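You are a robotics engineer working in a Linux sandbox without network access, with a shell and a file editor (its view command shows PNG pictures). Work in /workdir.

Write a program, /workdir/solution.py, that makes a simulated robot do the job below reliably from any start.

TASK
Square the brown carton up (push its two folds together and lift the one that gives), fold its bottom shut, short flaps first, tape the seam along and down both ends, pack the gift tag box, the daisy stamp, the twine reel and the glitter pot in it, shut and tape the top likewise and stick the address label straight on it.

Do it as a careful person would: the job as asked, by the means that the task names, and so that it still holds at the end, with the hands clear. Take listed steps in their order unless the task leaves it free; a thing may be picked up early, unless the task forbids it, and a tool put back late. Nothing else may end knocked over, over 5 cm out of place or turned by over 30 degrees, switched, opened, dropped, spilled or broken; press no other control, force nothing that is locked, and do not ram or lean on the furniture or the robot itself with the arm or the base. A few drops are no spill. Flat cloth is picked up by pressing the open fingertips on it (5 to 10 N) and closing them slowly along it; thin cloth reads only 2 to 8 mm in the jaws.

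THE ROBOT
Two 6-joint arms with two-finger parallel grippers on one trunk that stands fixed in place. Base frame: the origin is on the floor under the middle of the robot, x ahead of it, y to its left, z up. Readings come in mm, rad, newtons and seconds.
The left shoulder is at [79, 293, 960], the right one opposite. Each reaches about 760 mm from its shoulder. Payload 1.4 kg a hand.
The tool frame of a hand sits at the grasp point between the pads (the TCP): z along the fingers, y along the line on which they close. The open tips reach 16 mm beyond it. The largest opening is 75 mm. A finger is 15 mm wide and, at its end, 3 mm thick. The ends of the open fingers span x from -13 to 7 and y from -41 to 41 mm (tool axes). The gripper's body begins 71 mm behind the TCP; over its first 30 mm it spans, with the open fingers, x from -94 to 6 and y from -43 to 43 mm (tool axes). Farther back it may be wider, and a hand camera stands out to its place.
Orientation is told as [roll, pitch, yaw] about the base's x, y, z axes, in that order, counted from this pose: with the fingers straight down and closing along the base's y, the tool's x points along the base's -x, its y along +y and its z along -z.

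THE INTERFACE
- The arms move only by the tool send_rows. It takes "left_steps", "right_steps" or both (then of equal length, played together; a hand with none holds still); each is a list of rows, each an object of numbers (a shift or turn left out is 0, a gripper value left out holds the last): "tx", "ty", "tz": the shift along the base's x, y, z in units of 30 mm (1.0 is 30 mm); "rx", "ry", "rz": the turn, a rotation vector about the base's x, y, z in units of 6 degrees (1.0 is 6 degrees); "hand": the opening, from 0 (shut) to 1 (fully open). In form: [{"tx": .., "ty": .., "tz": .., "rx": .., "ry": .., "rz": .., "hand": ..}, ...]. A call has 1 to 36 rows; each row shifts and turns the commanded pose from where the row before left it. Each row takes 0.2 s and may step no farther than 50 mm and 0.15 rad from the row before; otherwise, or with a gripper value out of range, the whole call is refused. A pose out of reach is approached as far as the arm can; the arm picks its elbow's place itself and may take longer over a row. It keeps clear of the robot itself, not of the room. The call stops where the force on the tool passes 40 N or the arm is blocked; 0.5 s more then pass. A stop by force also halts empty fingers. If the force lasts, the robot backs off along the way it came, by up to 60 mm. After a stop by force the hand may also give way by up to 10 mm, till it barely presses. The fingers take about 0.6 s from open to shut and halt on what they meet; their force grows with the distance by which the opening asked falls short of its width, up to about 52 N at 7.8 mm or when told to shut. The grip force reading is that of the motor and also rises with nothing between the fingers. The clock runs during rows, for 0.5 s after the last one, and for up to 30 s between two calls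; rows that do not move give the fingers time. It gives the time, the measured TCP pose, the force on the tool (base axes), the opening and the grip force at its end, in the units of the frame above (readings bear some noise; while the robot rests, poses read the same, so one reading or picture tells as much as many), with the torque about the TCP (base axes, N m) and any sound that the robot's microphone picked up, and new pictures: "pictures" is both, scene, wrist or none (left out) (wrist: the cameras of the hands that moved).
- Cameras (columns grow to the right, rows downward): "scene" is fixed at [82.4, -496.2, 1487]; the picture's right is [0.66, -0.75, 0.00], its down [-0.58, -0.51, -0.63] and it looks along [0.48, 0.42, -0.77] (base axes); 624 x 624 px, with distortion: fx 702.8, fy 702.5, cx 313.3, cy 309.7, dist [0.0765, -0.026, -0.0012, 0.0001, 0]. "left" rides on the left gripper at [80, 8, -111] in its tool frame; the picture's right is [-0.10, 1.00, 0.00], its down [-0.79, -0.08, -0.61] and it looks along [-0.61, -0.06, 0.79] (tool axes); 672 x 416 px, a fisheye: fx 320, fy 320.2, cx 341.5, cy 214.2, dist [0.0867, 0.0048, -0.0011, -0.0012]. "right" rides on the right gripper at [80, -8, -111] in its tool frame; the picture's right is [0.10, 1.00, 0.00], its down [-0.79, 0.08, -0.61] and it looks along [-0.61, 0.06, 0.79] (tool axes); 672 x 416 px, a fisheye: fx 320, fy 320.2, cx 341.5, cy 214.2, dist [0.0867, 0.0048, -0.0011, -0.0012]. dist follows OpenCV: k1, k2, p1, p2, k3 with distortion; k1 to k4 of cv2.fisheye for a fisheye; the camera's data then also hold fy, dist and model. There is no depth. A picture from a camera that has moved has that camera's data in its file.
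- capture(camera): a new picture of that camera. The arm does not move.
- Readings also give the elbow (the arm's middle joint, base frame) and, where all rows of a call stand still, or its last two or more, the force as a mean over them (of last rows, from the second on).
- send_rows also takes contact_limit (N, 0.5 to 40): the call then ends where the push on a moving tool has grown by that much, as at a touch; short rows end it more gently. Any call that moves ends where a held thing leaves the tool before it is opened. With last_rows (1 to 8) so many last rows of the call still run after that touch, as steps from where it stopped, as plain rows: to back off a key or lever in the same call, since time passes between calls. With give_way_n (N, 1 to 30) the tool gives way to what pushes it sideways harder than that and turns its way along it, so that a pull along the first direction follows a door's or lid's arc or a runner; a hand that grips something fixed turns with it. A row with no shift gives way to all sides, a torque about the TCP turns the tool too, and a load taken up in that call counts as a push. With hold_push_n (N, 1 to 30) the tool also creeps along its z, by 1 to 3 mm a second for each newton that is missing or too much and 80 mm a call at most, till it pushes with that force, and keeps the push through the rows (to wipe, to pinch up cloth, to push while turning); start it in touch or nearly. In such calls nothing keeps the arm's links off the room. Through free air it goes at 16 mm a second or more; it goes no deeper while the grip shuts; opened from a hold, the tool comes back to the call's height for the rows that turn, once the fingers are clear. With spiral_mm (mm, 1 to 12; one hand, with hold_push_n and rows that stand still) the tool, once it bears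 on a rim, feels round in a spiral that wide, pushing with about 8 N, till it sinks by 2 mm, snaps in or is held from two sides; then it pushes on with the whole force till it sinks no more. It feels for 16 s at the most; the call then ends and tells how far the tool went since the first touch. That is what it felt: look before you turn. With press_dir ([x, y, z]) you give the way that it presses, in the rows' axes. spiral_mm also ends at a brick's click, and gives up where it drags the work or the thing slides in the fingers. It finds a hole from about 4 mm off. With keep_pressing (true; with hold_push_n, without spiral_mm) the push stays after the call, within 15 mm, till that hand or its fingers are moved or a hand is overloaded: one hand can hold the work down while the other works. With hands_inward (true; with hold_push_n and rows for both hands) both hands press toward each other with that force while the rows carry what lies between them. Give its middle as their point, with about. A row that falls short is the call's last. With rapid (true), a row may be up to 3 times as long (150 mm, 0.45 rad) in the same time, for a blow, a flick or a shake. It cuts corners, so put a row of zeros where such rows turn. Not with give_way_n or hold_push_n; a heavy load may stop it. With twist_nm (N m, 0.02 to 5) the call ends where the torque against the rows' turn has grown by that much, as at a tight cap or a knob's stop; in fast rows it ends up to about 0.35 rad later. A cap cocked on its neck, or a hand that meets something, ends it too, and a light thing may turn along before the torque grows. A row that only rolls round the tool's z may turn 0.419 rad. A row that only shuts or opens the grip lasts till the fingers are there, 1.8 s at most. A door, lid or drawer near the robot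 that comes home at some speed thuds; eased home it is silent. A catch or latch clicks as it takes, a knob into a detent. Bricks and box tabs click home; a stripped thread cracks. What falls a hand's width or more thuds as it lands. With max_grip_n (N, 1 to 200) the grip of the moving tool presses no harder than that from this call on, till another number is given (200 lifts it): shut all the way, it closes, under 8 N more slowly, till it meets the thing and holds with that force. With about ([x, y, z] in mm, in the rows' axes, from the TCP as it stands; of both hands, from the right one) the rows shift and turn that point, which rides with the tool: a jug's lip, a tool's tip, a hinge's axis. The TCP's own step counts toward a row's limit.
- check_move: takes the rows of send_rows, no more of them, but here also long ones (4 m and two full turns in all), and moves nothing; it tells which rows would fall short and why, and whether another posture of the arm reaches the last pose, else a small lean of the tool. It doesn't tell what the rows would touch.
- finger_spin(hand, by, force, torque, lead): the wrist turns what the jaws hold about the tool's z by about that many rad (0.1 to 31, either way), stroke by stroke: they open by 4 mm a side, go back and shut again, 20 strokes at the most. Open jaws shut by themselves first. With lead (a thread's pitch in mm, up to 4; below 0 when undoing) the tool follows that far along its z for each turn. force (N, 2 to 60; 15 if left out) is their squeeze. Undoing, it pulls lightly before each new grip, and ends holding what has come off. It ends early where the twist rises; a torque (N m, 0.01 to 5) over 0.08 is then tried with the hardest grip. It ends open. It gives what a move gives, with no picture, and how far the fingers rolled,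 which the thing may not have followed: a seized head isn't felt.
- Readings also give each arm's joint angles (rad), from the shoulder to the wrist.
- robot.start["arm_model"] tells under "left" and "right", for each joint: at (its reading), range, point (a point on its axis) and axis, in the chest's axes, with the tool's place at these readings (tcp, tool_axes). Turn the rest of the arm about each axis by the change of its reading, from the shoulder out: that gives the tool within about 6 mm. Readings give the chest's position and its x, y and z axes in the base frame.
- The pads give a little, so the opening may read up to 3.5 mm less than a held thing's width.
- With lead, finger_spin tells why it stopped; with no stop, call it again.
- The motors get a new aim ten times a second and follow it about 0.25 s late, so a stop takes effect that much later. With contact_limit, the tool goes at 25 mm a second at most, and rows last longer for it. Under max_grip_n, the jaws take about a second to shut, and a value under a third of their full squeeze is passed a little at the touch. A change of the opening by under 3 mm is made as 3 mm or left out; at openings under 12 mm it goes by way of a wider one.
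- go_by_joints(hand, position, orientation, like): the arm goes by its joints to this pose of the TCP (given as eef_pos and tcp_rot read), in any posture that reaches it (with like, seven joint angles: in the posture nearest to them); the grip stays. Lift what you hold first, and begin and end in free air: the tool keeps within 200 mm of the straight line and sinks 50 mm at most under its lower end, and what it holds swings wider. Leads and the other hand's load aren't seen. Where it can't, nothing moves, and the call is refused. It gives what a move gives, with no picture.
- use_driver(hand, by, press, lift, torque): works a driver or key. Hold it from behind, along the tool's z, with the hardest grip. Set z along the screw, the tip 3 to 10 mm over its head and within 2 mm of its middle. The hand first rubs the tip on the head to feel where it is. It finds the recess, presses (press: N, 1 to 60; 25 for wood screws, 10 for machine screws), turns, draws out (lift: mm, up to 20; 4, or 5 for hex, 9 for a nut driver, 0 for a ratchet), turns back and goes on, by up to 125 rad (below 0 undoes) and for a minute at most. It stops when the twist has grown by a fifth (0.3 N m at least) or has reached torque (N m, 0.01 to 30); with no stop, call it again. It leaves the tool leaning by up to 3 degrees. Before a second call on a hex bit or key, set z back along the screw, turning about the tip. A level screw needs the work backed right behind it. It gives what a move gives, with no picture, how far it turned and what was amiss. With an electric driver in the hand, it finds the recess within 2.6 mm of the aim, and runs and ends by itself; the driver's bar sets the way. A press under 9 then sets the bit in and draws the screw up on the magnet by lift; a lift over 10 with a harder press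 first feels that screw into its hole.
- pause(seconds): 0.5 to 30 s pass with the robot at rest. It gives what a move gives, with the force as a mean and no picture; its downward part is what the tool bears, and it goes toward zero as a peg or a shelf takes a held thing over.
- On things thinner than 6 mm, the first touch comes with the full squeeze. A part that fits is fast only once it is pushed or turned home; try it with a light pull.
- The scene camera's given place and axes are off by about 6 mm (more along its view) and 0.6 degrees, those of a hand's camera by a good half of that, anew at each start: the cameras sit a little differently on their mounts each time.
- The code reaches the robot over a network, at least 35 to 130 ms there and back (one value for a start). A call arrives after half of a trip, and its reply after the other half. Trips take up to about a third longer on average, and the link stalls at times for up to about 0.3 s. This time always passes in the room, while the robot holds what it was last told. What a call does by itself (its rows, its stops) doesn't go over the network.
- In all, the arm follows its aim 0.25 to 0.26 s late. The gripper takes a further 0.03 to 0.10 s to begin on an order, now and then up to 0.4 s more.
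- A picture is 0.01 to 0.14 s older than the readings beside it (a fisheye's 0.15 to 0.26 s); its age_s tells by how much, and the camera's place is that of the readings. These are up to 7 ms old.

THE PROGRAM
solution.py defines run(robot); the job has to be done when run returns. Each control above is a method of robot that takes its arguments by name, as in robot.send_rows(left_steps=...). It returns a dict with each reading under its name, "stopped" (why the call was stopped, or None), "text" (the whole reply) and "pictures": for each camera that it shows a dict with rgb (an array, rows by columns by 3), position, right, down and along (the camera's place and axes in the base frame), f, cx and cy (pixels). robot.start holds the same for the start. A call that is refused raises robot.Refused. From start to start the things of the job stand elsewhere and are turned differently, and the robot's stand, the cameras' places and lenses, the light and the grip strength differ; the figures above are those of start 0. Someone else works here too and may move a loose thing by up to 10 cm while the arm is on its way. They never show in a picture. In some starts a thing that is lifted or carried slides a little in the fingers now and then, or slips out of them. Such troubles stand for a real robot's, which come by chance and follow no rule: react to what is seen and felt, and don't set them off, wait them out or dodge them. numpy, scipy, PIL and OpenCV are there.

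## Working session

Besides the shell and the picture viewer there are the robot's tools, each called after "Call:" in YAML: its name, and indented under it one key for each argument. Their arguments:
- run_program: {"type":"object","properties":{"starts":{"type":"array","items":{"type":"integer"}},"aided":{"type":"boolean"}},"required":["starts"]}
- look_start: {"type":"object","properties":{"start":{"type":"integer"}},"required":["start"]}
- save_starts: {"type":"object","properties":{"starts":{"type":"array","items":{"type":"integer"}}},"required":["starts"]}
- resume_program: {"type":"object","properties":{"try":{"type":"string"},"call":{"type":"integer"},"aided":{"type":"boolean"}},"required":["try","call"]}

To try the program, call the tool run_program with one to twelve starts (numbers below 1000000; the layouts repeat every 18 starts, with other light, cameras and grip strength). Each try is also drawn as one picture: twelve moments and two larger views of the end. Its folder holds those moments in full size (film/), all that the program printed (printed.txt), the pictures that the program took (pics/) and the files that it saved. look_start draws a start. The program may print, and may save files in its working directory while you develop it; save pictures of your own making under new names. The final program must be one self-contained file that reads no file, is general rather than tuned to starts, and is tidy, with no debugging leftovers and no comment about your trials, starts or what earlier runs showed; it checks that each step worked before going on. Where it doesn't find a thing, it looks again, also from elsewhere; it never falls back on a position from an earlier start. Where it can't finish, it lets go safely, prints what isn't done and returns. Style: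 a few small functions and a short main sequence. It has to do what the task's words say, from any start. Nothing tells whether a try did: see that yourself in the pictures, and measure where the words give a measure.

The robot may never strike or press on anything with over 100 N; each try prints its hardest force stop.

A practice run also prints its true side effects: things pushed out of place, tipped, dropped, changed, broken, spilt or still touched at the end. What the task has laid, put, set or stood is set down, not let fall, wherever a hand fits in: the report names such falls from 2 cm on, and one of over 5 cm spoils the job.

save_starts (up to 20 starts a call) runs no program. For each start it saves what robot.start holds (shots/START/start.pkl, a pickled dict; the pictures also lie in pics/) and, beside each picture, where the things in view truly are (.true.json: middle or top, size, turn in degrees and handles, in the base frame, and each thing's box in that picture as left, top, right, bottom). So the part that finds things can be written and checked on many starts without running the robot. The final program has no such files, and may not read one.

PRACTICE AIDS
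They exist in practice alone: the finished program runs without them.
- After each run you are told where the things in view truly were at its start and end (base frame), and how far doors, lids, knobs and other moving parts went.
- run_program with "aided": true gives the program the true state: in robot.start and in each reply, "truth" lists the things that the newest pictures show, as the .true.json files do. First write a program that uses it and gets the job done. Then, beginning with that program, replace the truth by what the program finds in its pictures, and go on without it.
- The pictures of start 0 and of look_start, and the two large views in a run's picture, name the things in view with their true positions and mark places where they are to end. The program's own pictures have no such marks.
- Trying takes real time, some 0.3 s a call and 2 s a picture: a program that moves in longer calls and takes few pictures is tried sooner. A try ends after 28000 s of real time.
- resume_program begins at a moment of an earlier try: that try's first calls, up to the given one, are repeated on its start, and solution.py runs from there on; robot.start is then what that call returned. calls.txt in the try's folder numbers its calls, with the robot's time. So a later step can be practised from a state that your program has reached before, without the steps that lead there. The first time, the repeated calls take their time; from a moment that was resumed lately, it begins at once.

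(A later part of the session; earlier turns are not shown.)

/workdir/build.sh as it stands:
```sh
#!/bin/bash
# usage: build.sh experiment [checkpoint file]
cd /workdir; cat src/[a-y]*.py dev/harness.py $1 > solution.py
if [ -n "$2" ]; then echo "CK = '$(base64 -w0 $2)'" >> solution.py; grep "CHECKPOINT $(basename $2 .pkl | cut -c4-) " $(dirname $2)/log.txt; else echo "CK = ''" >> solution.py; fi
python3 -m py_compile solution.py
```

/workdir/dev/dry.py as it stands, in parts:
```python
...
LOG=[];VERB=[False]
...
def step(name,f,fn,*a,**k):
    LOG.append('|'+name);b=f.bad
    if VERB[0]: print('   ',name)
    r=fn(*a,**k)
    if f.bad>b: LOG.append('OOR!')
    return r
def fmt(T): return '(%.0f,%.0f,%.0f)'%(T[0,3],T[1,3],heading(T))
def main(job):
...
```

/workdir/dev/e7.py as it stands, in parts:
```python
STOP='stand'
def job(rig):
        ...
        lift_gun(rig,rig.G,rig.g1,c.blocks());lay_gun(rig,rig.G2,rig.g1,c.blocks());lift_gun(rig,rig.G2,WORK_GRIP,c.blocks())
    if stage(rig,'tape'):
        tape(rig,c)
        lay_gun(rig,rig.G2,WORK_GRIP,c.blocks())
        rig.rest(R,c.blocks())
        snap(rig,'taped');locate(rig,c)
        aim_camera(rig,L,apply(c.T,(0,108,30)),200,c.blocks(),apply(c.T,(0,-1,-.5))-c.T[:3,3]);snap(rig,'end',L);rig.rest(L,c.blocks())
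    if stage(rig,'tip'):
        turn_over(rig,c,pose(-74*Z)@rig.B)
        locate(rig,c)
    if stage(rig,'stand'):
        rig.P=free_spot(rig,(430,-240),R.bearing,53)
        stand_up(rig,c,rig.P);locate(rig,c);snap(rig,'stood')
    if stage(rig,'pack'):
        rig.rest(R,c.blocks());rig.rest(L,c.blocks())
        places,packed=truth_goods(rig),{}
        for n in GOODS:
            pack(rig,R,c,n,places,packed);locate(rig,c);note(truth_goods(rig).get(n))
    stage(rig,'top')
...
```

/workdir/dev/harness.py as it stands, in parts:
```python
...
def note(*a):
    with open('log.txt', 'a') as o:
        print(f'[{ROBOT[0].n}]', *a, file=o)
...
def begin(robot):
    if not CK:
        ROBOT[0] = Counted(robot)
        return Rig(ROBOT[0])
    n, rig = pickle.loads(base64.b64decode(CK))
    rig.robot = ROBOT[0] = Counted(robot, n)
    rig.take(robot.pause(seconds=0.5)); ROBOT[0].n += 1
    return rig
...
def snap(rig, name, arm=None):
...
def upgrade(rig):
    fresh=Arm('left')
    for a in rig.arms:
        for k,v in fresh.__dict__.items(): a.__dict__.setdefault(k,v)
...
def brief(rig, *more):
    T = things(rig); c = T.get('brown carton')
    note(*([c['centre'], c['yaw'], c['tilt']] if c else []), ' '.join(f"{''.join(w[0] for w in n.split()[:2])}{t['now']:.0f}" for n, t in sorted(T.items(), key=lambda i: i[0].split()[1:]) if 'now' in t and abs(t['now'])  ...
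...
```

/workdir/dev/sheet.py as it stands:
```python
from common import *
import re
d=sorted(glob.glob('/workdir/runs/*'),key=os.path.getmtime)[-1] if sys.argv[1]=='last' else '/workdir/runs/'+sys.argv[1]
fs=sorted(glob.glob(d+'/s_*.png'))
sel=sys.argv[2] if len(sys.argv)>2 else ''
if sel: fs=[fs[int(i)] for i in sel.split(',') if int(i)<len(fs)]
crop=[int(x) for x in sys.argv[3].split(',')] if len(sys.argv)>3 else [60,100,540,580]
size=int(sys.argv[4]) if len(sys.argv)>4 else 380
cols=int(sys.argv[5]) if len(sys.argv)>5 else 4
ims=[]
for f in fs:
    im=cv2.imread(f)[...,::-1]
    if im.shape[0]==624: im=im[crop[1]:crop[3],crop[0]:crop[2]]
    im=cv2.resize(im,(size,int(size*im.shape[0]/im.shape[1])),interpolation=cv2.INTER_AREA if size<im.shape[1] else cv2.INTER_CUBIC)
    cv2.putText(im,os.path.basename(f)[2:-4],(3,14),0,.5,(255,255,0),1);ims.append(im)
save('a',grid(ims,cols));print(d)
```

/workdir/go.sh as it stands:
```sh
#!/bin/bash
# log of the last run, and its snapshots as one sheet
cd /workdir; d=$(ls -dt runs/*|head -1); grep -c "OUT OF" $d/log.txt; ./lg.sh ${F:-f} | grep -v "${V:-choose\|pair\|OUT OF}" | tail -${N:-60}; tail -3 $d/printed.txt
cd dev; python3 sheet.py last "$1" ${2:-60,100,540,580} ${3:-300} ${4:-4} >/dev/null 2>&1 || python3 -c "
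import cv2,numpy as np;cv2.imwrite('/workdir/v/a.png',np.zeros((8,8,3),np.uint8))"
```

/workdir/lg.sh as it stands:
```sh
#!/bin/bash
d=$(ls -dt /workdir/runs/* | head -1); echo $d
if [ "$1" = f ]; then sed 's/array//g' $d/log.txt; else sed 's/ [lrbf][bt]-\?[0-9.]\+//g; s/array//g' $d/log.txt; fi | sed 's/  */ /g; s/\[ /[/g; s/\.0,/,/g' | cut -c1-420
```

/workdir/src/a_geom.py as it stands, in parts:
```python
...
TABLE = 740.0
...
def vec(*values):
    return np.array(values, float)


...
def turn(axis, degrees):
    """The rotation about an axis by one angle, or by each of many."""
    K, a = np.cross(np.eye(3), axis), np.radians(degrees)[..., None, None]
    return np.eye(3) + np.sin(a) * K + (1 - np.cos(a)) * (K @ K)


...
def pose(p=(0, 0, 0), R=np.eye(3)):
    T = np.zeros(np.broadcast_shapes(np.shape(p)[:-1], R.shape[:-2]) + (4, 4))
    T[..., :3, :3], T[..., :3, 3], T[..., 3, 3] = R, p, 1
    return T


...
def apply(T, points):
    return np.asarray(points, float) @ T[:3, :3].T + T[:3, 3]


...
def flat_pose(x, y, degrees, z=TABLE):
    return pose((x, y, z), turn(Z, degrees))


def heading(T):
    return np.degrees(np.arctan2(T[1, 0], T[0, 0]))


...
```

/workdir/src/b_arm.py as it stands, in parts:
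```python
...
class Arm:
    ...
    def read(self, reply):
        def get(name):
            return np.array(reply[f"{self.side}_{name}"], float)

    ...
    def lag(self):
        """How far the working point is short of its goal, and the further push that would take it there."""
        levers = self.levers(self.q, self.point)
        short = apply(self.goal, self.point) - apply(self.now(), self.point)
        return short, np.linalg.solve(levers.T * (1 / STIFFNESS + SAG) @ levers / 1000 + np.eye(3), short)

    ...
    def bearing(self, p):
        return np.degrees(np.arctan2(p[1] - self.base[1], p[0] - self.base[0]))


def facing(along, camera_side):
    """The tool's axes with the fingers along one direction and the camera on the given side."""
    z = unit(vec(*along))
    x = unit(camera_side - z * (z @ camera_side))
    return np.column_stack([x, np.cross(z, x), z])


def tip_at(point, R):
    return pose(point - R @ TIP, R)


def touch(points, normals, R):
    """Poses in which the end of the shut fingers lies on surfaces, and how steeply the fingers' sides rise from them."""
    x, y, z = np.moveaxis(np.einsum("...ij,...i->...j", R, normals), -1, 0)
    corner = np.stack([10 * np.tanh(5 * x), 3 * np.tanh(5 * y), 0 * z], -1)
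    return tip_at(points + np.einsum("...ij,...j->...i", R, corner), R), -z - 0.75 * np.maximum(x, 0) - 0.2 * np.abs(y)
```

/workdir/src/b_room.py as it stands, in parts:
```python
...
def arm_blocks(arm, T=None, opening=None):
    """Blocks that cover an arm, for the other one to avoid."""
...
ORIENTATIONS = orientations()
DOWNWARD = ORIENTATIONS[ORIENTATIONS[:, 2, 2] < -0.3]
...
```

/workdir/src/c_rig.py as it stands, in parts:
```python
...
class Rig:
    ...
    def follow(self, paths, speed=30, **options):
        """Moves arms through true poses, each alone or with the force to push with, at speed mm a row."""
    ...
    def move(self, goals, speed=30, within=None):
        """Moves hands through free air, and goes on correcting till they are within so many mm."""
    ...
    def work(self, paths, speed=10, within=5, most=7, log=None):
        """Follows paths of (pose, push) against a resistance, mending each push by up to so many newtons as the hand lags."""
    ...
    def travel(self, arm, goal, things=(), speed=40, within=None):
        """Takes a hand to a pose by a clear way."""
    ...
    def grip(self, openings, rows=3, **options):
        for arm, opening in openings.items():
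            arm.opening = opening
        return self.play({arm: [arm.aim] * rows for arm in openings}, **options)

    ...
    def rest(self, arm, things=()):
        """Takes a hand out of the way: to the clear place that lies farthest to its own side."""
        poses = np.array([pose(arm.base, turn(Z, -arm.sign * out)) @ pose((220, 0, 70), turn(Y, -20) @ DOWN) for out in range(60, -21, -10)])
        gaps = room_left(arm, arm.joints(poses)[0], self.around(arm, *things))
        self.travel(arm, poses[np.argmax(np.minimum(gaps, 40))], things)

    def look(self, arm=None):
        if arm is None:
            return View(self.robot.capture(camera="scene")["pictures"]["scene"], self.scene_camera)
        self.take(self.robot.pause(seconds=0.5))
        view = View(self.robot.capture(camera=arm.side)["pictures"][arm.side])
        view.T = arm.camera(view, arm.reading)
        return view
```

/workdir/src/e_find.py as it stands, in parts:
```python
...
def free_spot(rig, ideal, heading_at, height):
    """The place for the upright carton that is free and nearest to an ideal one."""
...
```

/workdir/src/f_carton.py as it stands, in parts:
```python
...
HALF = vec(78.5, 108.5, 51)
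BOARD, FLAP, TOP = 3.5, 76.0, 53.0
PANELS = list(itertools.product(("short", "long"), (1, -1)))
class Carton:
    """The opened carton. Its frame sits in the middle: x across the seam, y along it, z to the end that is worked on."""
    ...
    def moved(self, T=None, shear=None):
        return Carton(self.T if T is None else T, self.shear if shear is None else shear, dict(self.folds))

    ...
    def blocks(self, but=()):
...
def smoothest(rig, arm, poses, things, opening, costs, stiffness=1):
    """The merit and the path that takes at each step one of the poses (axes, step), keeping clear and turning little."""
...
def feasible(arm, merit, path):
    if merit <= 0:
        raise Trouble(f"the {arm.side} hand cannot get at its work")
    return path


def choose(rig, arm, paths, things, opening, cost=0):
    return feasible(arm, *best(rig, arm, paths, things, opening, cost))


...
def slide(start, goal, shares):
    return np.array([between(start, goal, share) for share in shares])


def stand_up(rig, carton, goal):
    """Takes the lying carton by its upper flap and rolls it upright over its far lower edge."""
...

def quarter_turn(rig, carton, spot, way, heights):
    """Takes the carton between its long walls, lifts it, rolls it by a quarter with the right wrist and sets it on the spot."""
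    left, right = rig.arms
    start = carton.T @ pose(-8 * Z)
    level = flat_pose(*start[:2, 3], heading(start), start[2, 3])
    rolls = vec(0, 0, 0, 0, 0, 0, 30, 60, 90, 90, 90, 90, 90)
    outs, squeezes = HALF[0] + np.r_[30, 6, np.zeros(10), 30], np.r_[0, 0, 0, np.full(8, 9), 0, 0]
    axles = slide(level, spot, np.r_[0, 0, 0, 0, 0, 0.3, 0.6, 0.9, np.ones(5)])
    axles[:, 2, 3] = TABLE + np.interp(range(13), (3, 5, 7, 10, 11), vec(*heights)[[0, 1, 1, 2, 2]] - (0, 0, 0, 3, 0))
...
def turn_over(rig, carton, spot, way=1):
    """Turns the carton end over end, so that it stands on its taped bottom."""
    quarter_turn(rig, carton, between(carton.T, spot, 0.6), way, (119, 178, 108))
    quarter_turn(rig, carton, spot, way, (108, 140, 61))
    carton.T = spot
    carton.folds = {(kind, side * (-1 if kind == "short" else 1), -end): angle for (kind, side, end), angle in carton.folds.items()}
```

Call:
resume_program:
  try: "runs/012_start16"
  call: 56
  aided: true

```text
start 16: the program ran to its end; ended at 257 s after 100 calls; force stops 0; side effects: carton left is still touched; picture: runs/080_start16/film.png
truly, at the start (base frame, mm): brown carton middle [425.0, -140.0, 742.0], turned -90.0 degrees; gift tag box middle [422.0, 160.0, 758.0], turned -90.0 degrees; brown carton inside top [380.0, -140.0, 818.0], turned -90.0 degrees; daisy stamp middle [338.0, 83.0, 756.0], turned -90.0 degrees; twine reel middle [338.0, 167.0, 761.0], turned -90.0 degrees; glitter pot middle [422.0, 75.0, 761.0], turned -90.0 degrees; address label middle [579.0, 105.0, 815.0], turned -90.0 degrees; brown carton left bottom flap middle [340.0, -110.0, 748.0], turned to 0.0 degrees (shut 90.0, open 0.0); brown carton front bottom flap middle [336.0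, -140.0, 742.0], turned to 0.0 degrees (shut 90.0, open 0.0); picking tray middle [380.0, 125.0, 746.0], turned -90.0 degrees; brown carton left wall middle [425.0, -110.0, 748.0], turned to 2.0 degrees (shut 90.0, open 0.0); brown carton back bottom flap middle [336.0, -290.0, 751.0], turned to 0.0 degrees (shut 90.0, open 0.0); brown carton left top flap middle [510.0, -110.0, 748.0], turned to 0.0 degrees (shut 90.0, open 0.0); brown carton back wall middle [425.0, -290.0, 751.0], turned to 178.0 degrees (shut 90.0, open 0.0); brown carton front top flap middle [514.0, -140.0, 742.0], turned to 0.0 degrees (shut 90.0, open 0.0); brown carton right bottom flap middle [340.0, -320.0, 744.0], turned to -0.0 degrees (shut 90.0, open 0.0)
truly, at the end (base frame, mm): brown carton middle [425.0, -140.0, 742.0], turned -90.0 degrees; gift tag box middle [422.0, 160.0, 758.0], turned -90.0 degrees; brown carton inside top [380.0, -140.0, 818.0], turned -90.0 degrees; daisy stamp middle [338.0, 83.0, 756.0], turned -90.0 degrees; twine reel middle [338.0, 167.0, 761.0], turned -90.0 degrees; glitter pot middle [422.0, 75.0, 761.0], turned -90.0 degrees; address label middle [579.0, 105.0, 815.0], turned -90.0 degrees; brown carton left wall middle [425.0, -110.0, 748.0], turned to 2.0 degrees (shut 90.0, open 0.0); brown carton right wall middle [423.0, -321.0, 744.0], turned to 2.0 degrees (shut 90.0, open 0.0); brown carton back wall middle [424.0, -290.0, 751.0], turned to 178.0 degrees (shut 90.0, open 0.0); brown carton left bottom flap middle [340.0, -110.0, 748.0], turned to 0.0 degrees (shut 90.0, open 0.0); brown carton right top flap middle [508.0, -321.0, 744.0], turned to -0.0 degrees (shut 90.0, open 0.0); brown carton right bottom flap middle [338.0, -320.0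, 744.0], turned to 0.0 degrees (shut 90.0, open 0.0); brown carton left top flap middle [510.0, -111.0, 748.0], turned to 0.0 degrees (shut 90.0, open 0.0); brown carton back top flap middle [512.0, -291.0, 751.0], turned to 0.0 degrees (shut 90.0, open 0.0); brown carton back bottom flap middle [335.0, -290.0, 751.0], turned to 0.4 degrees (shut 90.0, open 0.0)
truly, parts that move: brown carton left bottom flap turns from 90 (shut) to 0 (open) degrees: 0 at the start, 0 to 0 on the way, 0 at the end; brown carton front bottom flap turns from 90 (shut) to 0 (open) degrees: 0 at the start, 0 to 0.2 on the way, 0.2 at the end; brown carton left wall turns from 90 (shut) to 0 (open) degrees: 2 at the start, 2 to 2 on the way, 2 at the end; brown carton back bottom flap turns from 90 (shut) to 0 (open) degrees: 0 at the start, 0 to 0.5 on the way, 0.4 at the end; brown carton left top flap turns from 90 (shut) to 0 (open) degrees: 0 at the start, 0 to 0 on the way, 0 at the end; brown carton back wall turns from 90 (shut) to 0 (open) degrees: 178 at the start, 178 to 178 on the way, 178 at the end; brown carton front top flap turns from 90 (shut) to 0 (open) degrees: 0 at the start, 0 to 0.1 on the way, 0.1 at the end; brown carton right bottom flap turns from 90 (shut) to 0 (open) degrees: -0 at the start, -0.1 to -0 on the way, 0 at the end
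```

```bash
cd /workdir; F=x V=zzz N=60 ./go.sh "" 100,40,560,500 300 5 | sed 's/[lrb]w[0-9]* //g'
```

```text
0
/workdir/runs/080_start16
[67] [425, -140, 742.0] -90.0 0 l [7.5 -7.6 -1.4] [1.8 -1.2 -26.2]
[76] air [425, -140, 742.0] [-1. 1.][-6. 1. 0.] [-1. 1.][8. 0. -1.] [-1. 3.][-7. 0. 1.] [-1. 1.][-3. 2. -0.]
[87] mat [425, -140, 742.0] [20. 0.][-8. -0. 12.] [-27. 2.][5. -0. 10.] [-5. 24.][4. -6. 9.] [-3. -21.][-4. 6. 12.]
[97] back [425, -140, 742.0] [23. 2.][-9. 0. 15.] [-27. 1.][5. 1. 12.] [-1. 23.][-3. -6. 12.] [-1. -21.][-1. 5. 12.]
[106] flap [425, -140, 742.0] [25. 2.][-5. -1. 15.] [-24. 3.][4. 1. 11.] [0. 25.][-2. -6. 13.] [1. -20.][-0. 7. 13.]
[116] back open [425, -140, 742.0] [22. -1.][-6. -0. 16.] [-27. 1.][4. -0. 12.] [-3. 22.][-1. -6. 17.] [-2. -23.][-5. 6. 16.]
[125] back y-35 [424, -140, 742.0] [24. -0.][-12. -0. 27.] [-13. 1.][5. 0. 3.] [10. 23.][-7. -4. 22.] [10. -22.][-8. 4. 22.]
[135] back y+20 [425, -140, 742.0] [20. -0.][-9. -0. 12.] [-27. 2.][7. 1. 13.] [-3. 23.][-6. -6. 13.] [-3. -21.][-6. 4. 12.]
[145] back x35 [425, -140, 742.0] [21. 0.][-8. 1. 14.] [-27. 3.][6. 1. 12.] [-3. 24.][1. -8. 16.] [-2. -21.][-2. 9. 11.]
[154] back 6N [425, -140, 742.0] [22. -0.][-8. -1. 7.] [-26. 1.][8. 1. 4.] [-2. 21.][-6. -5. 7.] [-2. -20.][-2. 6. 6.]
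[156] end ([425, -140, 742.0], -90, 0) | L [408.7 -74.5 750.2] [-2.2 0.9 26. ] R [415.9 -335.9 775.3] [1.2 -0.5 -2.5]
```

```bash
cd /workdir; cat > dev/e8.py <<'E'
STOP=''
def job(rig):
    L,R=rig.arms;c=rig.carton
    locate(rig,c)
    C=c.T;n=C[:3,0]
    def aim(arm,p,nrm,least,things=()):
        nrm=C[:3,:3]@nrm
        axes=ORIENTATIONS[touch(Z,nrm,ORIENTATIONS)[1]>least]
        paths=touch(apply(C,p)+vec(25,0)[:,None]*nrm,nrm,axes[:,None])[0]
        return choose(rig,arm,paths,c.blocks()+list(things),0,0),nrm
    def test(name,arm,plan,nrm,f,dirs,more={}):
        rig.travel(arm,plan[0],c.blocks(),within=3)
        rig.follow({arm:[plan[1],(plan[1],-f*nrm)]},speed=8)
        for d in dirs:
            rig.follow({arm:[(pose(C[:3,:3]@vec(*d))@plan[1],-f*nrm)]},speed=6)
            brief(rig,name,d,arm.lag()[0]@C[:3,:3],arm.force@C[:3,:3])
        rig.follow({arm:[arm.goal,plan[0]]},speed=8)
    rig.grip({L:0,R:0});rig.look()
    pl,_=aim(L,(20,60,TOP),Z,0.5)
    rig.travel(L,pl[0],c.blocks(),within=3);rig.work({L:[(pl[1],-5*Z),(pl[1],-25*Z)]})
    test('wall',R,*aim(R,(-HALF[0],0,0),-X,0.6,arm_blocks(L)),5,((0,0,-20),(0,0,20),(0,0,0),(0,20,0),(0,-20,0)))
    test('top',R,*aim(R,(-50,-60,TOP),Z,0.5,arm_blocks(L)),5,((0,20,0),(0,-20,0),(0,0,0),(20,0,0),(-15,0,0)))
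    test('footflap',R,*aim(R,(-HALF[0],0,-70),-X,0.5,arm_blocks(L)),3,((0,0,-15),(0,0,10)))
    snap(rig,'end')
def run(robot):
    rig=begin(robot); upgrade(rig)
    try: job(rig)
    except SystemExit: pass
    except Trouble as e: note('TROUBLE',e); snap(rig,'trouble')
E
./build.sh dev/e8.py runs/069_start16/ck_tip.pkl
```

```text
[349] CHECKPOINT tip t 561.4
```

Call:
resume_program:
  try: "runs/069_start16"
  call: 349
  aided: true

```text
start 16: the program ran to its end; ended at 622 s after 31 calls; force stops 0; side effects: carton back bottom is still touched; picture: runs/081_start16/film.png
truly, at the start (base frame, mm): brown carton middle [425.0, -140.0, 742.0], turned -90.0 degrees; gift tag box middle [422.0, 160.0, 758.0], turned -90.0 degrees; brown carton inside top [380.0, -140.0, 818.0], turned -90.0 degrees; daisy stamp middle [338.0, 83.0, 756.0], turned -90.0 degrees; twine reel middle [338.0, 167.0, 761.0], turned -90.0 degrees; glitter pot middle [422.0, 75.0, 761.0], turned -90.0 degrees; address label middle [579.0, 105.0, 815.0], turned -90.0 degrees; brown carton left bottom flap middle [340.0, -110.0, 748.0], turned to 0.0 degrees (shut 90.0, open 0.0); brown carton front bottom flap middle [336.0, -140.0, 742.0], turned to 0.0 degrees (shut 90.0, open 0.0); picking tray middle [380.0, 125.0, 746.0], turned -90.0 degrees; brown carton left wall middle [425.0, -110.0, 748.0], turned to 2.0 degrees (shut 90.0, open 0.0); brown carton back bottom flap middle [336.0, -290.0, 751.0], turned to 0.0 degrees (shut 90.0, open 0.0); brown carton left top flap middle [510.0, -110.0, 748.0], turned to 0.0 degrees (shut 90.0, open 0.0); brown carton back wall middle [425.0, -290.0, 751.0], turned to 178.0 degrees (shut 90.0, open 0.0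); brown carton front top flap middle [514.0, -140.0, 742.0], turned to 0.0 degrees (shut 90.0, open 0.0); brown carton right bottom flap middle [340.0, -320.0, 744.0], turned to -0.0 degrees (shut 90.0, open 0.0)
truly, at the end (base frame, mm): brown carton middle [426.0, -193.0, 866.0], turned -38.0 degrees; gift tag box middle [422.0, 161.0, 758.0], turned -90.0 degrees; brown carton inside top [473.0, -133.0, 911.0], turned -38.0 degrees; daisy stamp middle [338.0, 84.0, 756.0], turned -90.0 degrees; glitter pot middle [422.0, 76.0, 761.0], turned -90.0 degrees; address label middle [579.0, 105.0, 815.0], turned -90.0 degrees; brown carton left bottom flap middle [420.0, -94.0, 913.0], turned to 90.0 degrees (shut 90.0, open 0.0); brown carton front top flap middle [426.0, -193.0, 778.0], turned to 0.1 degrees (shut 90.0, open 0.0); brown carton back bottom flap middle [502.0, -106.0, 917.0], turned to 90.3 degrees (shut 90.0, open 0.0); brown carton left wall middle [391.0, -69.0, 866.0], turned to 87.4 degrees (shut 90.0, open 0.0); brown carton front bottom flap middle [449.0, -163.0, 917.0], turned to 90.1 degrees (shut 90.0, open 0.0); brown carton back wall middle [525.0, -76.0, 866.0], turned to 92.6 degrees (shut 90.0, open 0.0); brown carton right bottom flap middle [531.0, -175.0, 913.0], turned to 90.0 degrees (shut 90.0, open 0.0); brown carton left top flap middle [391.0, -69.0, 781.0], turned to -0.5 degrees (shut 90.0, open 0.0); brown carton right top flap middle [560.0, -200.0, 782.0], turned to 0.7 degrees (shut 90.0, open 0.0); brown carton right wall middle [560.0, -200.0, 866.0], turned to 87.4 degrees (shut 90.0, open 0.0)
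truly, parts that move: brown carton left bottom flap turns from 90 (shut) to 0 (open) degrees: 0 at the start, 0 to 90 on the way, 90 at the end; brown carton front bottom flap turns from 90 (shut) to 0 (open) degrees: 0 at the start, 0 to 90.2 on the way, 90.1 at the end; brown carton left wall turns from 90 (shut) to 0 (open) degrees: 2 at the start, 2 to 87.5 on the way, 87.4 at the end; brown carton back bottom flap turns from 90 (shut) to 0 (open) degrees: 0 at the start, 0 to 90.3 on the way, 90.3 at the end; brown carton left top flap turns from 90 (shut) to 0 (open) degrees: 0 at the start, -0.5 to 0 on the way, -0.5 at the end; brown carton back wall turns from 90 (shut) to 0 (open) degrees: 178 at the start, 92.5 to 178 on the way, 92.6 at the end; brown carton front top flap turns from 90 (shut) to 0 (open) degrees: 0 at the start, -5 to 0.7 on the way, 0.1 at the end; brown carton right bottom flap turns from 90 (shut) to 0 (open) degrees: -0 at the start, -0 to 90 on the way, 90 at the end
```

```bash
cd /workdir; F=x V=zzz N=60 ./go.sh "" 100,40,560,500 300 5 | sed 's/[lrb]w[0-9]* //g'
```

```text
0
/workdir/runs/081_start16
[351] locate [458.8 -131.6 866. ] h 52.0 shear -2.5 moved 0.0 0.0 tilt 90
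[353] choose left 201 of 998 mark 7.1 cost 0.0 along [45.5 -45.5 -76.6] cam [-54.2 54.2 -64.3]
[357] [424, -194, 866.0] -38.0 90 l [0.6 -0.2 0.4] [1.2 -1.1 -5.7]
[358] [424, -194, 866.0] -38.0 90 l [0.3 0.1 0.1] [0.6 -0.5 -11.5]
[358] choose right 124 of 546 mark 6.4 cost 0.0 along [41.9 64.1 -64.3] cam [-38.9 76.6 51.1]
[361] [427, -190, 866.0] -38.0 90 wall (0, 0, -20) [-4.8 0.8 -5.9] [-2.4 -0.3 1.7]
[362] [427, -190, 866.0] -38.0 90 wall (0, 0, 20) [-5.3 0.2 -4.9] [-1.9 0. -3.5]
[363] [428, -190, 866.0] -38.0 90 wall (0, 0, 0) [-6. 1. -5.9] [-2.7 -0.1 1.6]
[364] [428, -190, 866.0] -38.0 90 wall (0, 20, 0) [-5.9 1.3 -6.3] [-2.2 -2.1 -3.2]
[365] [428, -190, 866.0] -38.0 90 wall (0, -20, 0) [-6.1 0.2 -5. ] [-2.8 3.8 0.9]
[366] choose right 215 of 998 mark 7.4 cost 0.0 along [64.3 0. -76.6] cam [-76.6 0. -64.3]
[369] [426, -192, 866.0] -38.0 90 top (0, 20, 0) [1.3 12.5 -1. ] [2.7 -4.5 3.2]
[370] [427, -191, 866.0] -38.0 90 top (0, -20, 0) [1.7 -22.3 0.2] [-4.3 9.3 9.4]
[371] [427, -191, 866.0] -38.0 90 top (0, 0, 0) [0.5 -5.3 -0.1] [2.1 -0.9 7.7]
[372] [430, -188, 866.0] -38.0 90 top (20, 0, 0) [14.9 -5.9 0.6] [-7.5 3.9 7.6]
[373] [425, -194, 866.0] -38.0 90 top (-15, 0, 0) [-9.7 -3.7 -0.4] [4.9 -1. 4.3]
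[374] choose right 72 of 691 mark 6.3 cost 0.0 along [41.9 64.1 -64.3] cam [-38.9 76.6 51.1]
[377] [426, -193, 866.0] -38.0 90 footflap (0, 0, -15) [-2. 1.7 -1.2] [-4.2 0.5 2.3]
[378] [426, -193, 866.0] -38.0 90 footflap (0, 0, 10) [-2. 0.1 0.7] [-1.2 -1.2 -2.3]
[380] end ([426, -193, 866.0], -38, 90) | L [430.7 -83.3 925.6] [-1.2 1.8 14.1] R [396.5 -219.4 788.2] [-0.6 0.6 1.4]
```

```bash
cd /workdir; python3 - <<'E'
s=open('src/f_carton.py').read()
i=s.index('def quarter_turn')
s=s[:i]+'''def tip_over(rig, carton, spot):
    """Takes the carton between two fingertips and tips it on to its right side. The right hand lets it down and slips out."""
    left, right = rig.arms
    tilts = vec(0, 0, 0, 0, 10, 20, 30, 40, 50, 60, 70, 76, 82, 87, 90, 90)
    frames = slide(carton.T, spot, np.minimum(tilts / 60, 1)) @ pose(R=turn(Y, -tilts))
    frames[:, 2, 3] = TABLE + (HALF[2] + FLAP) * np.cos(np.radians(tilts)) + HALF[0] * np.sin(np.radians(tilts))
    stages, normals = carton.moved(frames), frames[:, :3, 0]
    outs, squeezes = HALF[0] + np.r_[30, 6, np.zeros(13), 30], np.r_[0, 0, 0, np.full(7, 6), 5, 4, 4, 4, 4, 0]
    points = frames[:, :3, 3] + 18 * frames[:, :3, 2]
    poses, slopes = touch(points + outs[:, None] * normals, normals, DOWNWARD[:, None])
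    plans = {left: feasible(left, *smoothest(rig, left, poses, stages.blocks(), 0, 10 * np.maximum(0.2 - slopes, 0), 3))}
    tips = points - (outs + 3)[:, None] * normals
    tips[-5:] = (frames[-5:] @ pose((-HALF[0], 0, TOP)))[:, :3, 3] + vec(32, 30, 12, -15, -40)[:, None] * spot[:3, 0]
    tips[-5:, 2] = TABLE + vec(24, 7, 6, 6, 15)
    paths, costs = [], []
    for first, yaw, side in itertools.product((10, 20, 30), range(-50, 51, 10), (1, -1)):
        dips = np.interp(tilts, (20, 60, 70, 76, 82), (first, 8, 8, 20, 32))
        paths.append(tip_at(tips, slide(carton.T, spot, np.minimum(tilts / 60, 1))[:, :3, :3] @ turn(Z, yaw) @ turn(Y, dips) @ facing(X, side * Y)))
        costs.append(abs(yaw) / 15 + first / 20)
    plans[right] = choose(rig, right, np.array(paths), carton.moved(np.concatenate([frames[:9], pose(999 * Z) @ frames[9:]])).blocks(), 0, np.array(costs))
    rig.grip({left: 0, right: 0})
    for arm, plan in plans.items():
        rig.travel(arm, plan[0], carton.blocks(), within=2)
    rig.move({arm: plan[1] for arm, plan in plans.items()}, speed=12, within=2)
    forces = {left: -squeezes[:, None] * normals, right: (squeezes * np.interp(tilts, (70, 82), (1, 0)))[:, None] * normals}
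    for k in range(2, len(tilts)):
        rig.follow({arm: [(plan[k], forces[arm][k])] for arm, plan in plans.items()}, speed=10)
        snap(rig, f"tip{tilts[k]}")
        note(*[arm.lag()[0] for arm in rig.arms])
    carton.T = frames[-1] @ pose(R=turn(Y, 180))
    carton.folds = {(kind, side * (-1 if kind == "long" else 1), -end): angle for (kind, side, end), angle in carton.folds.items()}
'''
open('src/f_carton.py','w').write(s)
E
cat > dev/d2.py <<'E'
from dry import *
def job(rig,d,f):
    L,R=rig.arms
    B=free_spot(rig,(450,-70),lambda p:R.bearing(p)+27,127)
    LOG.append(' B'+fmt(B))
    for off in eval(os.environ.get('OFF','(40,55,70)')):
        c=Carton(B)
        for k in PANELS: c.folds[(*k,1)]=90
        rig.rest(L,c.blocks());rig.rest(R,c.blocks())
        S=free_spot(rig,(470,-90),lambda p:R.bearing(p)+off,78);LOG.append(' S'+fmt(S))
        step('tip',f,tip_over,rig,c,S)
        rig.rest(L,c.blocks());rig.rest(R,c.blocks())
        step('stand',f,stand_up,rig,c,flat_pose(*S[:2,3],heading(S)+180,TABLE+TOP))
main(job)
E
cd dev; OMP_NUM_THREADS=1 python3 d2.py all
```

```text
0  B(451,-84,56)  S(471,-89,67) |tip l77 r3 |stand l-99! OOR!  S(471,-89,82) |tip l77 r2 |stand l-63! OOR!  S(471,-89,97) |tip l77 r1 OOR! |stand l-99! OOR! t221 cpu6
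1  B(440,-71,58)  S(445,-91,69) |tip l77 r3 |stand l-99! OOR!  S(455,-91,83) |tip l77 r2 |stand l-65! OOR!  S(455,-91,98) |tip l77 r1 OOR! |stand l-99! OOR! t228 cpu7
2  B(452,-68,58)  S(467,-88,67) |tip l77 r-3! OOR! |stand l-99! OOR!  S(472,-88,82) |tip l77 r-5! OOR! |stand l-63! OOR!  S(472,-88,97) |tip l77 r-8! OOR! |stand l-99! OOR! t237 cpu7
3  B(448,-85,56)  S(468,-90,67) |tip l77 r3 |stand l-73! OOR!  S(468,-90,82) |tip l77 r2 |stand l-99! OOR!  S(468,-90,97) |tip l77 r1 OOR! |stand l-99! OOR! t229 cpu6
4  B(482,-120,50)  S(478,-90,67) |tip l75 r3 |stand l-99! OOR!  S(468,-90,82) |tip l75 r2 |stand l-99! OOR!  S(468,-100,96) |tip l75 r2 OOR! |stand l-99! OOR! t223 cpu6
5  B(574,45,61)  S(602,38,72) |tip l72 r3 |stand l-99! OOR!  S(613,49,87) |tip l73 r2 |stand l-99! OOR!  S(602,59,104) |tip l73 r1 |stand l-71! OOR! t273 cpu6
6  B(451,-68,58)  S(471,-88,67) |tip l77 r3 |stand l-73! OOR!  S(471,-88,82) |tip l77 r2 |stand l-63! OOR!  S(471,-88,97) |tip l77 r1 OOR! |stand l-57! OOR! t231 cpu5
7  B(449,-118,52)  S(465,-103,66) |tip l76 r3 |stand l-76! OOR!  S(470,-88,82) |tip l76 r2 |stand l-99! OOR!  S(470,-93,97) |tip l76 r1 OOR! |stand l-99! OOR! t226 cpu6
8  B(452,-130,50)  S(472,-120,64) |tip l75 r3 |stand l-86! OOR!  S(472,-95,82) |tip l76 r2 |stand l-62! OOR!  S(472,-90,97) |tip l76 r1 OOR! |stand l-99! OOR! t229 cpu6
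9  B(449,-69,58)  S(469,-89,67) |tip l77 r3 |stand l-99! OOR!  S(469,-89,82) |tip l77 r2 |stand l-99! OOR!  S(469,-89,97) |tip l77 r1 OOR! |stand l-99! OOR! t226 cpu6
10  B(400,-86,59)  S(405,-91,71) |tip l78 r3 |stand l-65! OOR!  S(415,-91,86) |tip l78 r2 OOR! |stand l-99! OOR!  S(420,-111,98) |tip l77 r1 |stand l-99! OOR! t219 cpu6
11  B(464,-89,55)  S(469,-89,67) |tip l76 r3 |stand l-73! OOR!  S(469,-89,82) |tip l76 r2 |stand l-64! OOR!  S(469,-89,97) |tip l76 r1 OOR! |stand l-99! OOR! t224 cpu6
13  B(544,-3,59)  S(573,-10,70) |tip l73 r3 |stand l-99! OOR!  S(572,12,86) |tip l74 r3 |stand l-86! OOR!  S(576,15,101) |tip l75 r1 |stand l-69! OOR! t273 cpu6
12  B(448,-68,58)  S(468,-89,67) |tip l77 r-2! OOR! |stand l-99! OOR!  S(468,-89,82) |tip l77 r-3! |stand l-99! OOR!  S(468,-89,97) |tip l77 r-2! |stand l-99! OOR! t232 cpu7
15  B(465,-124,50)  S(470,-114,64) |tip l75 r3 |stand l-83! OOR!  S(470,-89,82) |tip l76 r2 |stand l-63! OOR!  S(470,-89,97) |tip l76 r1 OOR! |stand l-57! OOR! t227 cpu5
14  B(575,47,61)  S(603,40,72) |tip l72 r3 |stand l-99! OOR!  S(614,50,87) |tip l73 r2 |stand l-99! OOR!  S(600,64,104) |tip l74 r0 |stand l-99! OOR! t268 cpu6
17  B(453,-125,51)  S(458,-110,66) |tip l76 r3 |stand l-99! OOR!  S(468,-90,82) |tip l76 r2 |stand l-64! OOR!  S(468,-90,97) |tip l76 r1 OOR! |stand l-99! OOR! t224 cpu5
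16  B(449,-125,51)  S(459,-110,65) |tip l76 r3 |stand l-99! OOR!  S(469,-90,82) |tip l76 r2 |stand l-99! OOR!  S(469,-90,97) |tip l76 r1 OOR! |stand l-99! OOR! t222 cpu6
```

```bash
cd /workdir; python3 - <<'E'
s=open('src/f_carton.py').read()
s=s.replace('''frames[-1] @ pose(R=turn(Y, 180))
    carton.folds = {(kind, side * (-1 if kind == "long" else 1), -end): angle for''','''frames[-1] @ pose(R=turn(X, 180))
    carton.folds = {(kind, side, -end): angle for''')
open('src/f_carton.py','w').write(s)
E
cd dev; OMP_NUM_THREADS=1 OFF='(25,40,55)' python3 d2.py all;  OMP_NUM_THREADS=1 OFF='(40,)' python3 d2.py 2 v
```

```text
0  B(451,-84,56)  S(471,-89,52) |tip l76 r1 |stand l6  S(471,-89,67) |tip l77 r3 |stand l4  S(471,-89,82) |tip l77 r2 |stand l4 t195 cpu5
1  B(440,-71,58)  S(440,-91,54) |tip l77 r-1! |stand l6  S(445,-91,69) |tip l77 r3 |stand l7  S(455,-91,83) |tip l77 r2 |stand l5 t200 cpu6
3  B(448,-85,56)  S(468,-90,52) |tip l76 r1 OOR! |stand l6  S(468,-90,67) |tip l77 r3 |stand l4  S(468,-90,82) |tip l77 r2 |stand l4 t203 cpu5
2  B(452,-68,58)  S(467,-88,52) |tip l76 r1 OOR! |stand l6  S(467,-88,67) |tip l77 r-3! OOR! |stand l6  S(472,-88,82) |tip l77 r-5! OOR! |stand l4 t207 cpu6
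4  B(482,-120,50)  S(482,-120,48) |tip l73 r1 OOR! |stand l6  S(478,-90,67) |tip l75 r3 |stand l4  S(468,-90,82) |tip l75 r2 |stand l4 t195 cpu5
5  B(574,45,61)  S(588,24,57) |tip l72 r3 |stand l3  S(602,38,72) |tip l72 r3 |stand l4  S(613,49,87) |tip l73 r2 |stand l3 t231 cpu6
7  B(449,-118,52)  S(469,-123,48) |tip l75 r-0! OOR! |stand l6  S(465,-103,66) |tip l76 r3 |stand l4  S(470,-88,82) |tip l76 r2 |stand l4 t199 cpu5
6  B(451,-68,58)  S(471,-88,52) |tip l76 r1 |stand l6  S(471,-88,67) |tip l77 r3 |stand l6  S(471,-88,82) |tip l77 r2 |stand l4 t202 cpu5
9  B(449,-69,58)  S(469,-89,52) |tip l76 r1 |stand l6  S(469,-89,67) |tip l77 r3 |stand l6  S(469,-89,82) |tip l77 r2 |stand l4 t202 cpu6
8  B(452,-130,50)  S(472,-135,47) |tip l74 r-1! OOR! |stand l6  S(472,-120,64) |tip l75 r3 |stand l4  S(472,-95,82) |tip l76 r2 |stand l4 t199 cpu6
11  B(464,-89,55)  S(469,-89,52) |tip l76 r1 OOR! |stand l6  S(469,-89,67) |tip l76 r3 |stand l6  S(469,-89,82) |tip l76 r2 |stand l4 t195 cpu6
10  B(400,-86,59)  S(400,-91,57) |tip l78 r-1! |stand l7  S(405,-91,71) |tip l78 r3 |stand l7  S(415,-91,86) |tip l78 r2 OOR! |stand l5 t193 cpu6
13  B(544,-3,59)  S(566,-38,52) |tip l72 r3 |stand l3  S(573,-10,70) |tip l73 r3 |stand l4  S(572,12,86) |tip l74 r3 |stand l4 t231 cpu6
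12  B(448,-68,58)  S(468,-89,52) |tip l76 r1 OOR! |stand l6  S(468,-89,67) |tip l77 r-2! OOR! |stand l6  S(468,-89,82) |tip l77 r-3! |stand l4 t207 cpu6
15  B(465,-124,50)  S(465,-124,48) |tip l74 r-1! |stand l6  S(470,-114,64) |tip l75 r3 |stand l4  S(470,-89,82) |tip l76 r2 |stand l4 t198 cpu5
14  B(575,47,61)  S(589,26,57) |tip l71 r3 |stand l3  S(603,40,72) |tip l72 r3 |stand l4  S(614,50,87) |tip l73 r2 |stand l3 t231 cpu8
17  B(453,-125,51)  S(468,-125,48) |tip l75 r-1! OOR! |stand l6  S(458,-110,66) |tip l76 r3 |stand l4  S(468,-90,82) |tip l76 r2 |stand l4 t199 cpu5
16  B(449,-125,51)  S(469,-125,48) |tip l75 r-1! OOR! |stand l6  S(459,-110,65) |tip l76 r3 |stand l4  S(469,-90,82) |tip l76 r2 |stand l4 t198 cpu6
    tip
      smooth left 0 23.2 [10.17  7.28  5.53  5.53  6.49  7.01  6.9   6.77  6.68  6.6   6.41  6.    5.48  5.    4.6   9.99] along [ 18.81 -74.26 -64.28  18.81 -74.26 -64.28] cam [-96.71 -25.4    1.06]
      best right 0 / 66 mark -2.7 along [ 66.  73. -17.] cam [-74.  67.   0.]
        limit at step 10 [ -1.  62.  41. -88.  57.  77.]
      [ 1.3  -0.67 -4.17] [-6.6   0.74 -6.  ]
      [ 28.33  21.67 -10.41] [ -8.74  -4.72 -12.07]
      [27.7  19.81 -7.48] [-7.26 -3.67 -9.62]
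      [27.33 16.84 -0.93] [ -7.47  -4.1  -12.96]
      [26.21 13.24  5.85] [ -7.99  -4.22 -17.42]
      [24.54  9.03 12.66] [ -7.94  -4.07 -19.44]
      [20.72  5.17 27.82] [ -6.77  -6.56 -21.24]
      [20.04 -0.86 36.1 ] [ -7.04  -5.87 -23.03]
      OUT OF REACH right -0.08696920215290871 [ 447.52 -136.41  813.11] [-0.    1.06  0.7  -1.62  1.02  1.38]
      [16.87 -6.43 37.64] [ -9.52  -3.42 -21.07]
      [13.06 -7.68 33.12] [-10.76  -2.02 -15.47]
      [ 12.37 -10.21  34.59] [-7.42  0.41 -6.02]
      [ 11.78 -12.31  35.57] [-2.09  2.56 -4.7 ]
      [ 11.4  -13.56  36.06] [-2.02  2.41 -4.76]
      [ 1.04 -0.38 -8.06] [-1.9   2.23 -4.79]
    stand
      best left 36 / 792 mark 5.7 along [ 31. -93. -20.] cam [-95. -28. -17.]
      best right 0 / 792 mark -34.7 along [ 53. -71. -45.] cam [80. 25. 54.]
        limit at step 0 [  57.   81.  -76.  119.  -57. -104.]
2  B(452,-68,58)  S(467,-88,67) |tip l77 r-3! OOR! |stand l6 t68 cpu2
```

```bash
cd /workdir; python3 - <<'E'
s=open('src/f_carton.py').read()
s=s.replace('''for first, yaw, side in itertools.product((10, 20, 30), range(-50, 51, 10), (1, -1)):
        dips = np.interp(tilts, (20, 60, 70, 76, 82), (first, 8, 8, 20, 32))''','''for first, least, yaw, side in itertools.product((10, 20, 30), (8, 13, 18), range(-50, 51, 10), (1, -1)):
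        dips = np.interp(tilts, (20, 60, 70, 76, 82), (first, least, least, 22, 32))''').replace("costs.append(abs(yaw) / 15 + first / 20)","costs.append(abs(yaw) / 15 + first / 20 + least / 2)")
open('src/f_carton.py','w').write(s)
s=open('dev/e7.py').read()
s=s.replace("turn_over(rig,c,pose(-74*Z)@rig.B)","rig.S=free_spot(rig,(470,-90),lambda p:R.bearing(p)+42,78);tip_over(rig,c,rig.S)\n        rig.rest(R,c.blocks());rig.rest(L,c.blocks())")
s=s.replace("stand_up(rig,c,rig.P);locate(rig,c);snap(rig,'stood')","stand_up(rig,c,flat_pose(*rig.S[:2,3],heading(rig.S)+180,TABLE+TOP));c.T=c.T@pose(R=turn(Z,180));locate(rig,c);snap(rig,'stood')")
s=s.replace("STOP='stand'","STOP='pack'")
open('dev/e7.py','w').write(s)
E
./build.sh dev/e7.py runs/069_start16/ck_tip.pkl
```

```text
[349] CHECKPOINT tip t 561.4
```

Call:
resume_program:
  try: "runs/069_start16"
  call: 349
  aided: true

```text
start 16: the program ran to its end; ended at 626 s after 49 calls; force stops 0; side effects: none; picture: runs/082_start16/film.png
truly, at the start (base frame, mm): brown carton middle [425.0, -140.0, 742.0], turned -90.0 degrees; gift tag box middle [422.0, 160.0, 758.0], turned -90.0 degrees; brown carton inside top [380.0, -140.0, 818.0], turned -90.0 degrees; daisy stamp middle [338.0, 83.0, 756.0], turned -90.0 degrees; twine reel middle [338.0, 167.0, 761.0], turned -90.0 degrees; glitter pot middle [422.0, 75.0, 761.0], turned -90.0 degrees; address label middle [579.0, 105.0, 815.0], turned -90.0 degrees; brown carton left bottom flap middle [340.0, -110.0, 748.0], turned to 0.0 degrees (shut 90.0, open 0.0); brown carton front bottom flap middle [336.0, -140.0, 742.0], turned to 0.0 degrees (shut 90.0, open 0.0); picking tray middle [380.0, 125.0, 746.0], turned -90.0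 degrees; brown carton left wall middle [425.0, -110.0, 748.0], turned to 2.0 degrees (shut 90.0, open 0.0); brown carton back bottom flap middle [336.0, -290.0, 751.0], turned to 0.0 degrees (shut 90.0, open 0.0); brown carton left top flap middle [510.0, -110.0, 748.0], turned to 0.0 degrees (shut 90.0, open 0.0); brown carton back wall middle [425.0, -290.0, 751.0], turned to 178.0 degrees (shut 90.0, open 0.0); brown carton front top flap middle [514.0, -140.0, 742.0], turned to 0.0 degrees (shut 90.0, open 0.0); brown carton right bottom flap middle [340.0, -320.0, 744.0], turned to -0.0 degrees (shut 90.0, open 0.0)
truly, at the end (base frame, mm): brown carton middle [510.0, -36.0, 792.0], turned -23.0 degrees; gift tag box middle [421.0, 165.0, 758.0], turned -89.0 degrees; daisy stamp middle [339.0, 88.0, 756.0], turned -89.0 degrees; twine reel middle [338.0, 171.0, 761.0], turned -89.0 degrees; glitter pot middle [422.0, 80.0, 761.0], turned -90.0 degrees; address label middle [579.0, 105.0, 815.0], turned -90.0 degrees; brown carton back top flap middle [455.0, -179.0, 881.0], turned to -0.1 degrees (shut 90.0, open 0.0); brown carton left top flap middle [385.0, -65.0, 877.0], turned to 0.7 degrees (shut 90.0, open 0.0); brown carton back wall middle [455.0, -179.0, 792.0], turned to 92.6 degrees (shut 90.0, open 0.0); brown carton right top flap middle [581.0, -149.0, 877.0], turned to 0.7 degrees (shut 90.0, open 0.0); brown carton front top flap middle [510.0, -36.0, 881.0], turned to 0.6 degrees (shut 90.0, open 0.0); brown carton left wall middle [385.0, -65.0, 792.0], turned to 87.4 degrees (shut 90.0, open 0.0); brown carton right wall middle [581.0, -150.0, 792.0], turned to 87.4 degrees (shut 90.0, open 0.0); brown carton back bottom flap middle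 [470.0, -144.0, 742.0], turned to 90.1 degrees (shut 90.0, open 0.0); brown carton left bottom flap middle [420.0, -79.0, 746.0], turned to 89.8 degrees (shut 90.0, open 0.0); brown carton front bottom flap middle [495.0, -71.0, 742.0], turned to 90.1 degrees (shut 90.0, open 0.0)
truly, parts that move: brown carton left bottom flap turns from 90 (shut) to 0 (open) degrees: 0 at the start, 0 to 90 on the way, 89.8 at the end; brown carton front bottom flap turns from 90 (shut) to 0 (open) degrees: 0 at the start, 0 to 90.2 on the way, 90.1 at the end; brown carton left wall turns from 90 (shut) to 0 (open) degrees: 2 at the start, 2 to 87.5 on the way, 87.4 at the end; brown carton back bottom flap turns from 90 (shut) to 0 (open) degrees: 0 at the start, 0 to 90.3 on the way, 90.1 at the end; brown carton left top flap turns from 90 (shut) to 0 (open) degrees: 0 at the start, -0.5 to 0.7 on the way, 0.7 at the end; brown carton back wall turns from 90 (shut) to 0 (open) degrees: 178 at the start, 92.5 to 178 on the way, 92.6 at the end; brown carton front top flap turns from 90 (shut) to 0 (open) degrees: 0 at the start, 0 to 4.1 on the way, 0.6 at the end; brown carton right bottom flap turns from 90 (shut) to 0 (open) degrees: -0 at the start, -0 to 90 on the way, 89.8 at the end
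```

```bash
cd /workdir; F=x V=zzz N=60 ./go.sh "" 100,60,560,520 250 6 | sed 's/[lrb]w[0-9]* //g'
```

```text
0
/workdir/runs/082_start16
[350] CHECKPOINT tip t 0
[350] smooth left 0 24.5 [10.1 6.3 3.9 3.9 5.4 6.4 7. 7.2 7.3 7.2 6.7 6.2 5.7 5. 4.6 10.5] along [31.6 -80.6 -50. 31.6 -80.6 -50. ] cam [-85.7 -1.8 -51.4]
[350] choose right 14 of 198 mark 2.8 cost 4.5 along [60.6 77.6 -17.4] cam [-78.8 61.6 0. ]
[357] tip0.0 ([418, -188, 866.0], -38, 90) | L [517.8 -67.2 888.2] [3.3 -1. -0.8] R [407.5 -195.1 884.8] [-2.5 -1.1 -0.8]
[357] [-0.9 -0.7 -0.2] [1.1 -0.7 0.2]
[359] tip0.0 ([417, -189, 867.0], -38, 90) | L [514.5 -70.4 887. ] [6.9 2.7 -1.9] R [409.4 -194.5 885.5] [-4.2 -5. 0.7]
[359] [2.4 2.6 1. ] [-0.7 -1.4 -0.5]
[361] tip10.0 ([419, -186, 867.0], -35, 86) | L [510.3 -64.5 901. ] [2.9 4.1 -1.5] R [411. -192.8 885.6] [-5.2 -4.3 2. ]
[361] [3. -1.2 12.1] [1. -3.1 -3.3]
[363] tip20.0 ([424, -183, 864.0], -32, 78) | L [506.5 -61.7 919.2] [-0.5 5.6 -1.2] R [415.7 -192.3 881.5] [-6.4 -4.2 1.4]
[363] [2.2 -4.1 13.9] [1.3 -1.5 -6.2]
[365] tip30.0 ([431, -180, 861.0], -30, 72) | L [504.4 -60.5 930.6] [3.4 5.6 -1.1] R [421.8 -190. 877.4] [-6.1 -6.3 3. ]
[365] [-1.1 -7.7 16.8] [1.5 0.7 -13.3]
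[367] tip40.0 ([439, -175, 855.0], -26, 65) | L [504.4 -60.7 942.6] [5.3 5. 0.7] R [429.6 -185.7 868.2] [-7.6 -6. 4.4]
[367] [-7.1 -12.6 13.6] [1. 3.3 -19. ]
[369] tip50.0 ([447, -157, 831.0], -27, 46) | L [498.4 -74.1 957.1] [8.1 2.3 5.2] R [435.1 -172.3 839.9] [-6.7 -5.3 -1.3]
[369] [-7.5 -6.8 2.3] [3.3 -0.9 -9. ]
[371] tip60.0 ([456, -143, 809.0], -24, 33) | L [490.9 -84.5 954.6] [2.7 3.5 5.5] R [443.4 -160.3 814.4] [-5.4 -4.4 -1.2]
[371] [-5.5 -4.9 0.8] [3.1 -1.4 -4.5]
[373] tip70.0 ([461, -131, 788.0], -23, 22) | L [482.8 -98.1 944.1] [0.3 2.5 5.1] R [448.7 -150.2 789.7] [-5.1 -2.7 -0.3]
[373] [-2.9 -4.1 0.2] [2.4 -0.9 -2.9]
[375] tip76.0 ([465, -121, 770.0], -24, 15) | L [474.3 -107.7 932. ] [0.6 2. 4.6] R [451.6 -144.8 761.7] [0.1 -1.1 -4.7]
[375] [2.3 -2.3 2.6] [2. -0.4 2.3]
[377] tip82.0 ([467, -116, 759.0], -23, 9) | L [472.4 -114.2 920.8] [0.7 2.3 4.9] R [451.6 -145.2 741.6] [-1.4 -2. -2.4]
[377] [0.8 -3.6 2.1] [3.9 4.6 5.4]
[379] tip87.0 ([468, -117, 756.0], -23, 8) | L [473.2 -120.1 917.1] [1. 1. 5.] R [450.4 -150.2 741.7] [4.2 1.5 -3.9]
[379] [-2.7 -4.1 -5.5] [0.6 -1.1 4.3]
[381] tip90.0 ([466, -123, 745.0], -24, 4) | L [469.5 -125.6 906.9] [0. 0.7 3.2] R [440.7 -170. 741.9] [3.9 0.3 -4.8]
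[381] [-0.7 -2.4 -2.7] [1.2 -2.5 4.1]
[383] tip90.0 ([466, -122, 742.0], -24, 0) | L [469.9 -126.7 933.3] [-1.5 1.6 -2.4] R [431.2 -194. 754.2] [2.7 0.2 -2.5]
[383] [-1.1 -1.3 0.9] [1. -1.4 0.8]
[386] locate [457. -124. 818.5] h 66.0 shear -2.5 moved 18.3 1.0 tilt 0
[386] CHECKPOINT stand t 604.5
[386] choose left 32 of 792 mark 3.9 cost 3.3 along [44.7 -87.9 -16.6] cam [-88.8 -41.5 -19.8]
[386] choose right 0 of 792 mark -26.3 cost 100.0 along [51.5 -72.7 -45.5] cam [80.8 23.3 54.2]
[393] pinched ([468, -117, 744.0], -24, 2) | L [501.5 -50.9 906. ] [2.9 -0.8 -0.9] R [173.2 -500. 1016.4] [-1.1 0.5 0.6]
[397] locate [471. -108.6 792. ] h 67.0 shear 0.0 moved 2.9 0.0 tilt 90
[398] stood ([510, -36, 792.0], -23, 90) | L [447.9 -182.2 930.4] [-2.2 5.8 -2.9] R [173.2 -500. 1016.4] [-1.1 0.6 -0.5]
[398] CHECKPOINT pack t 625.6
```

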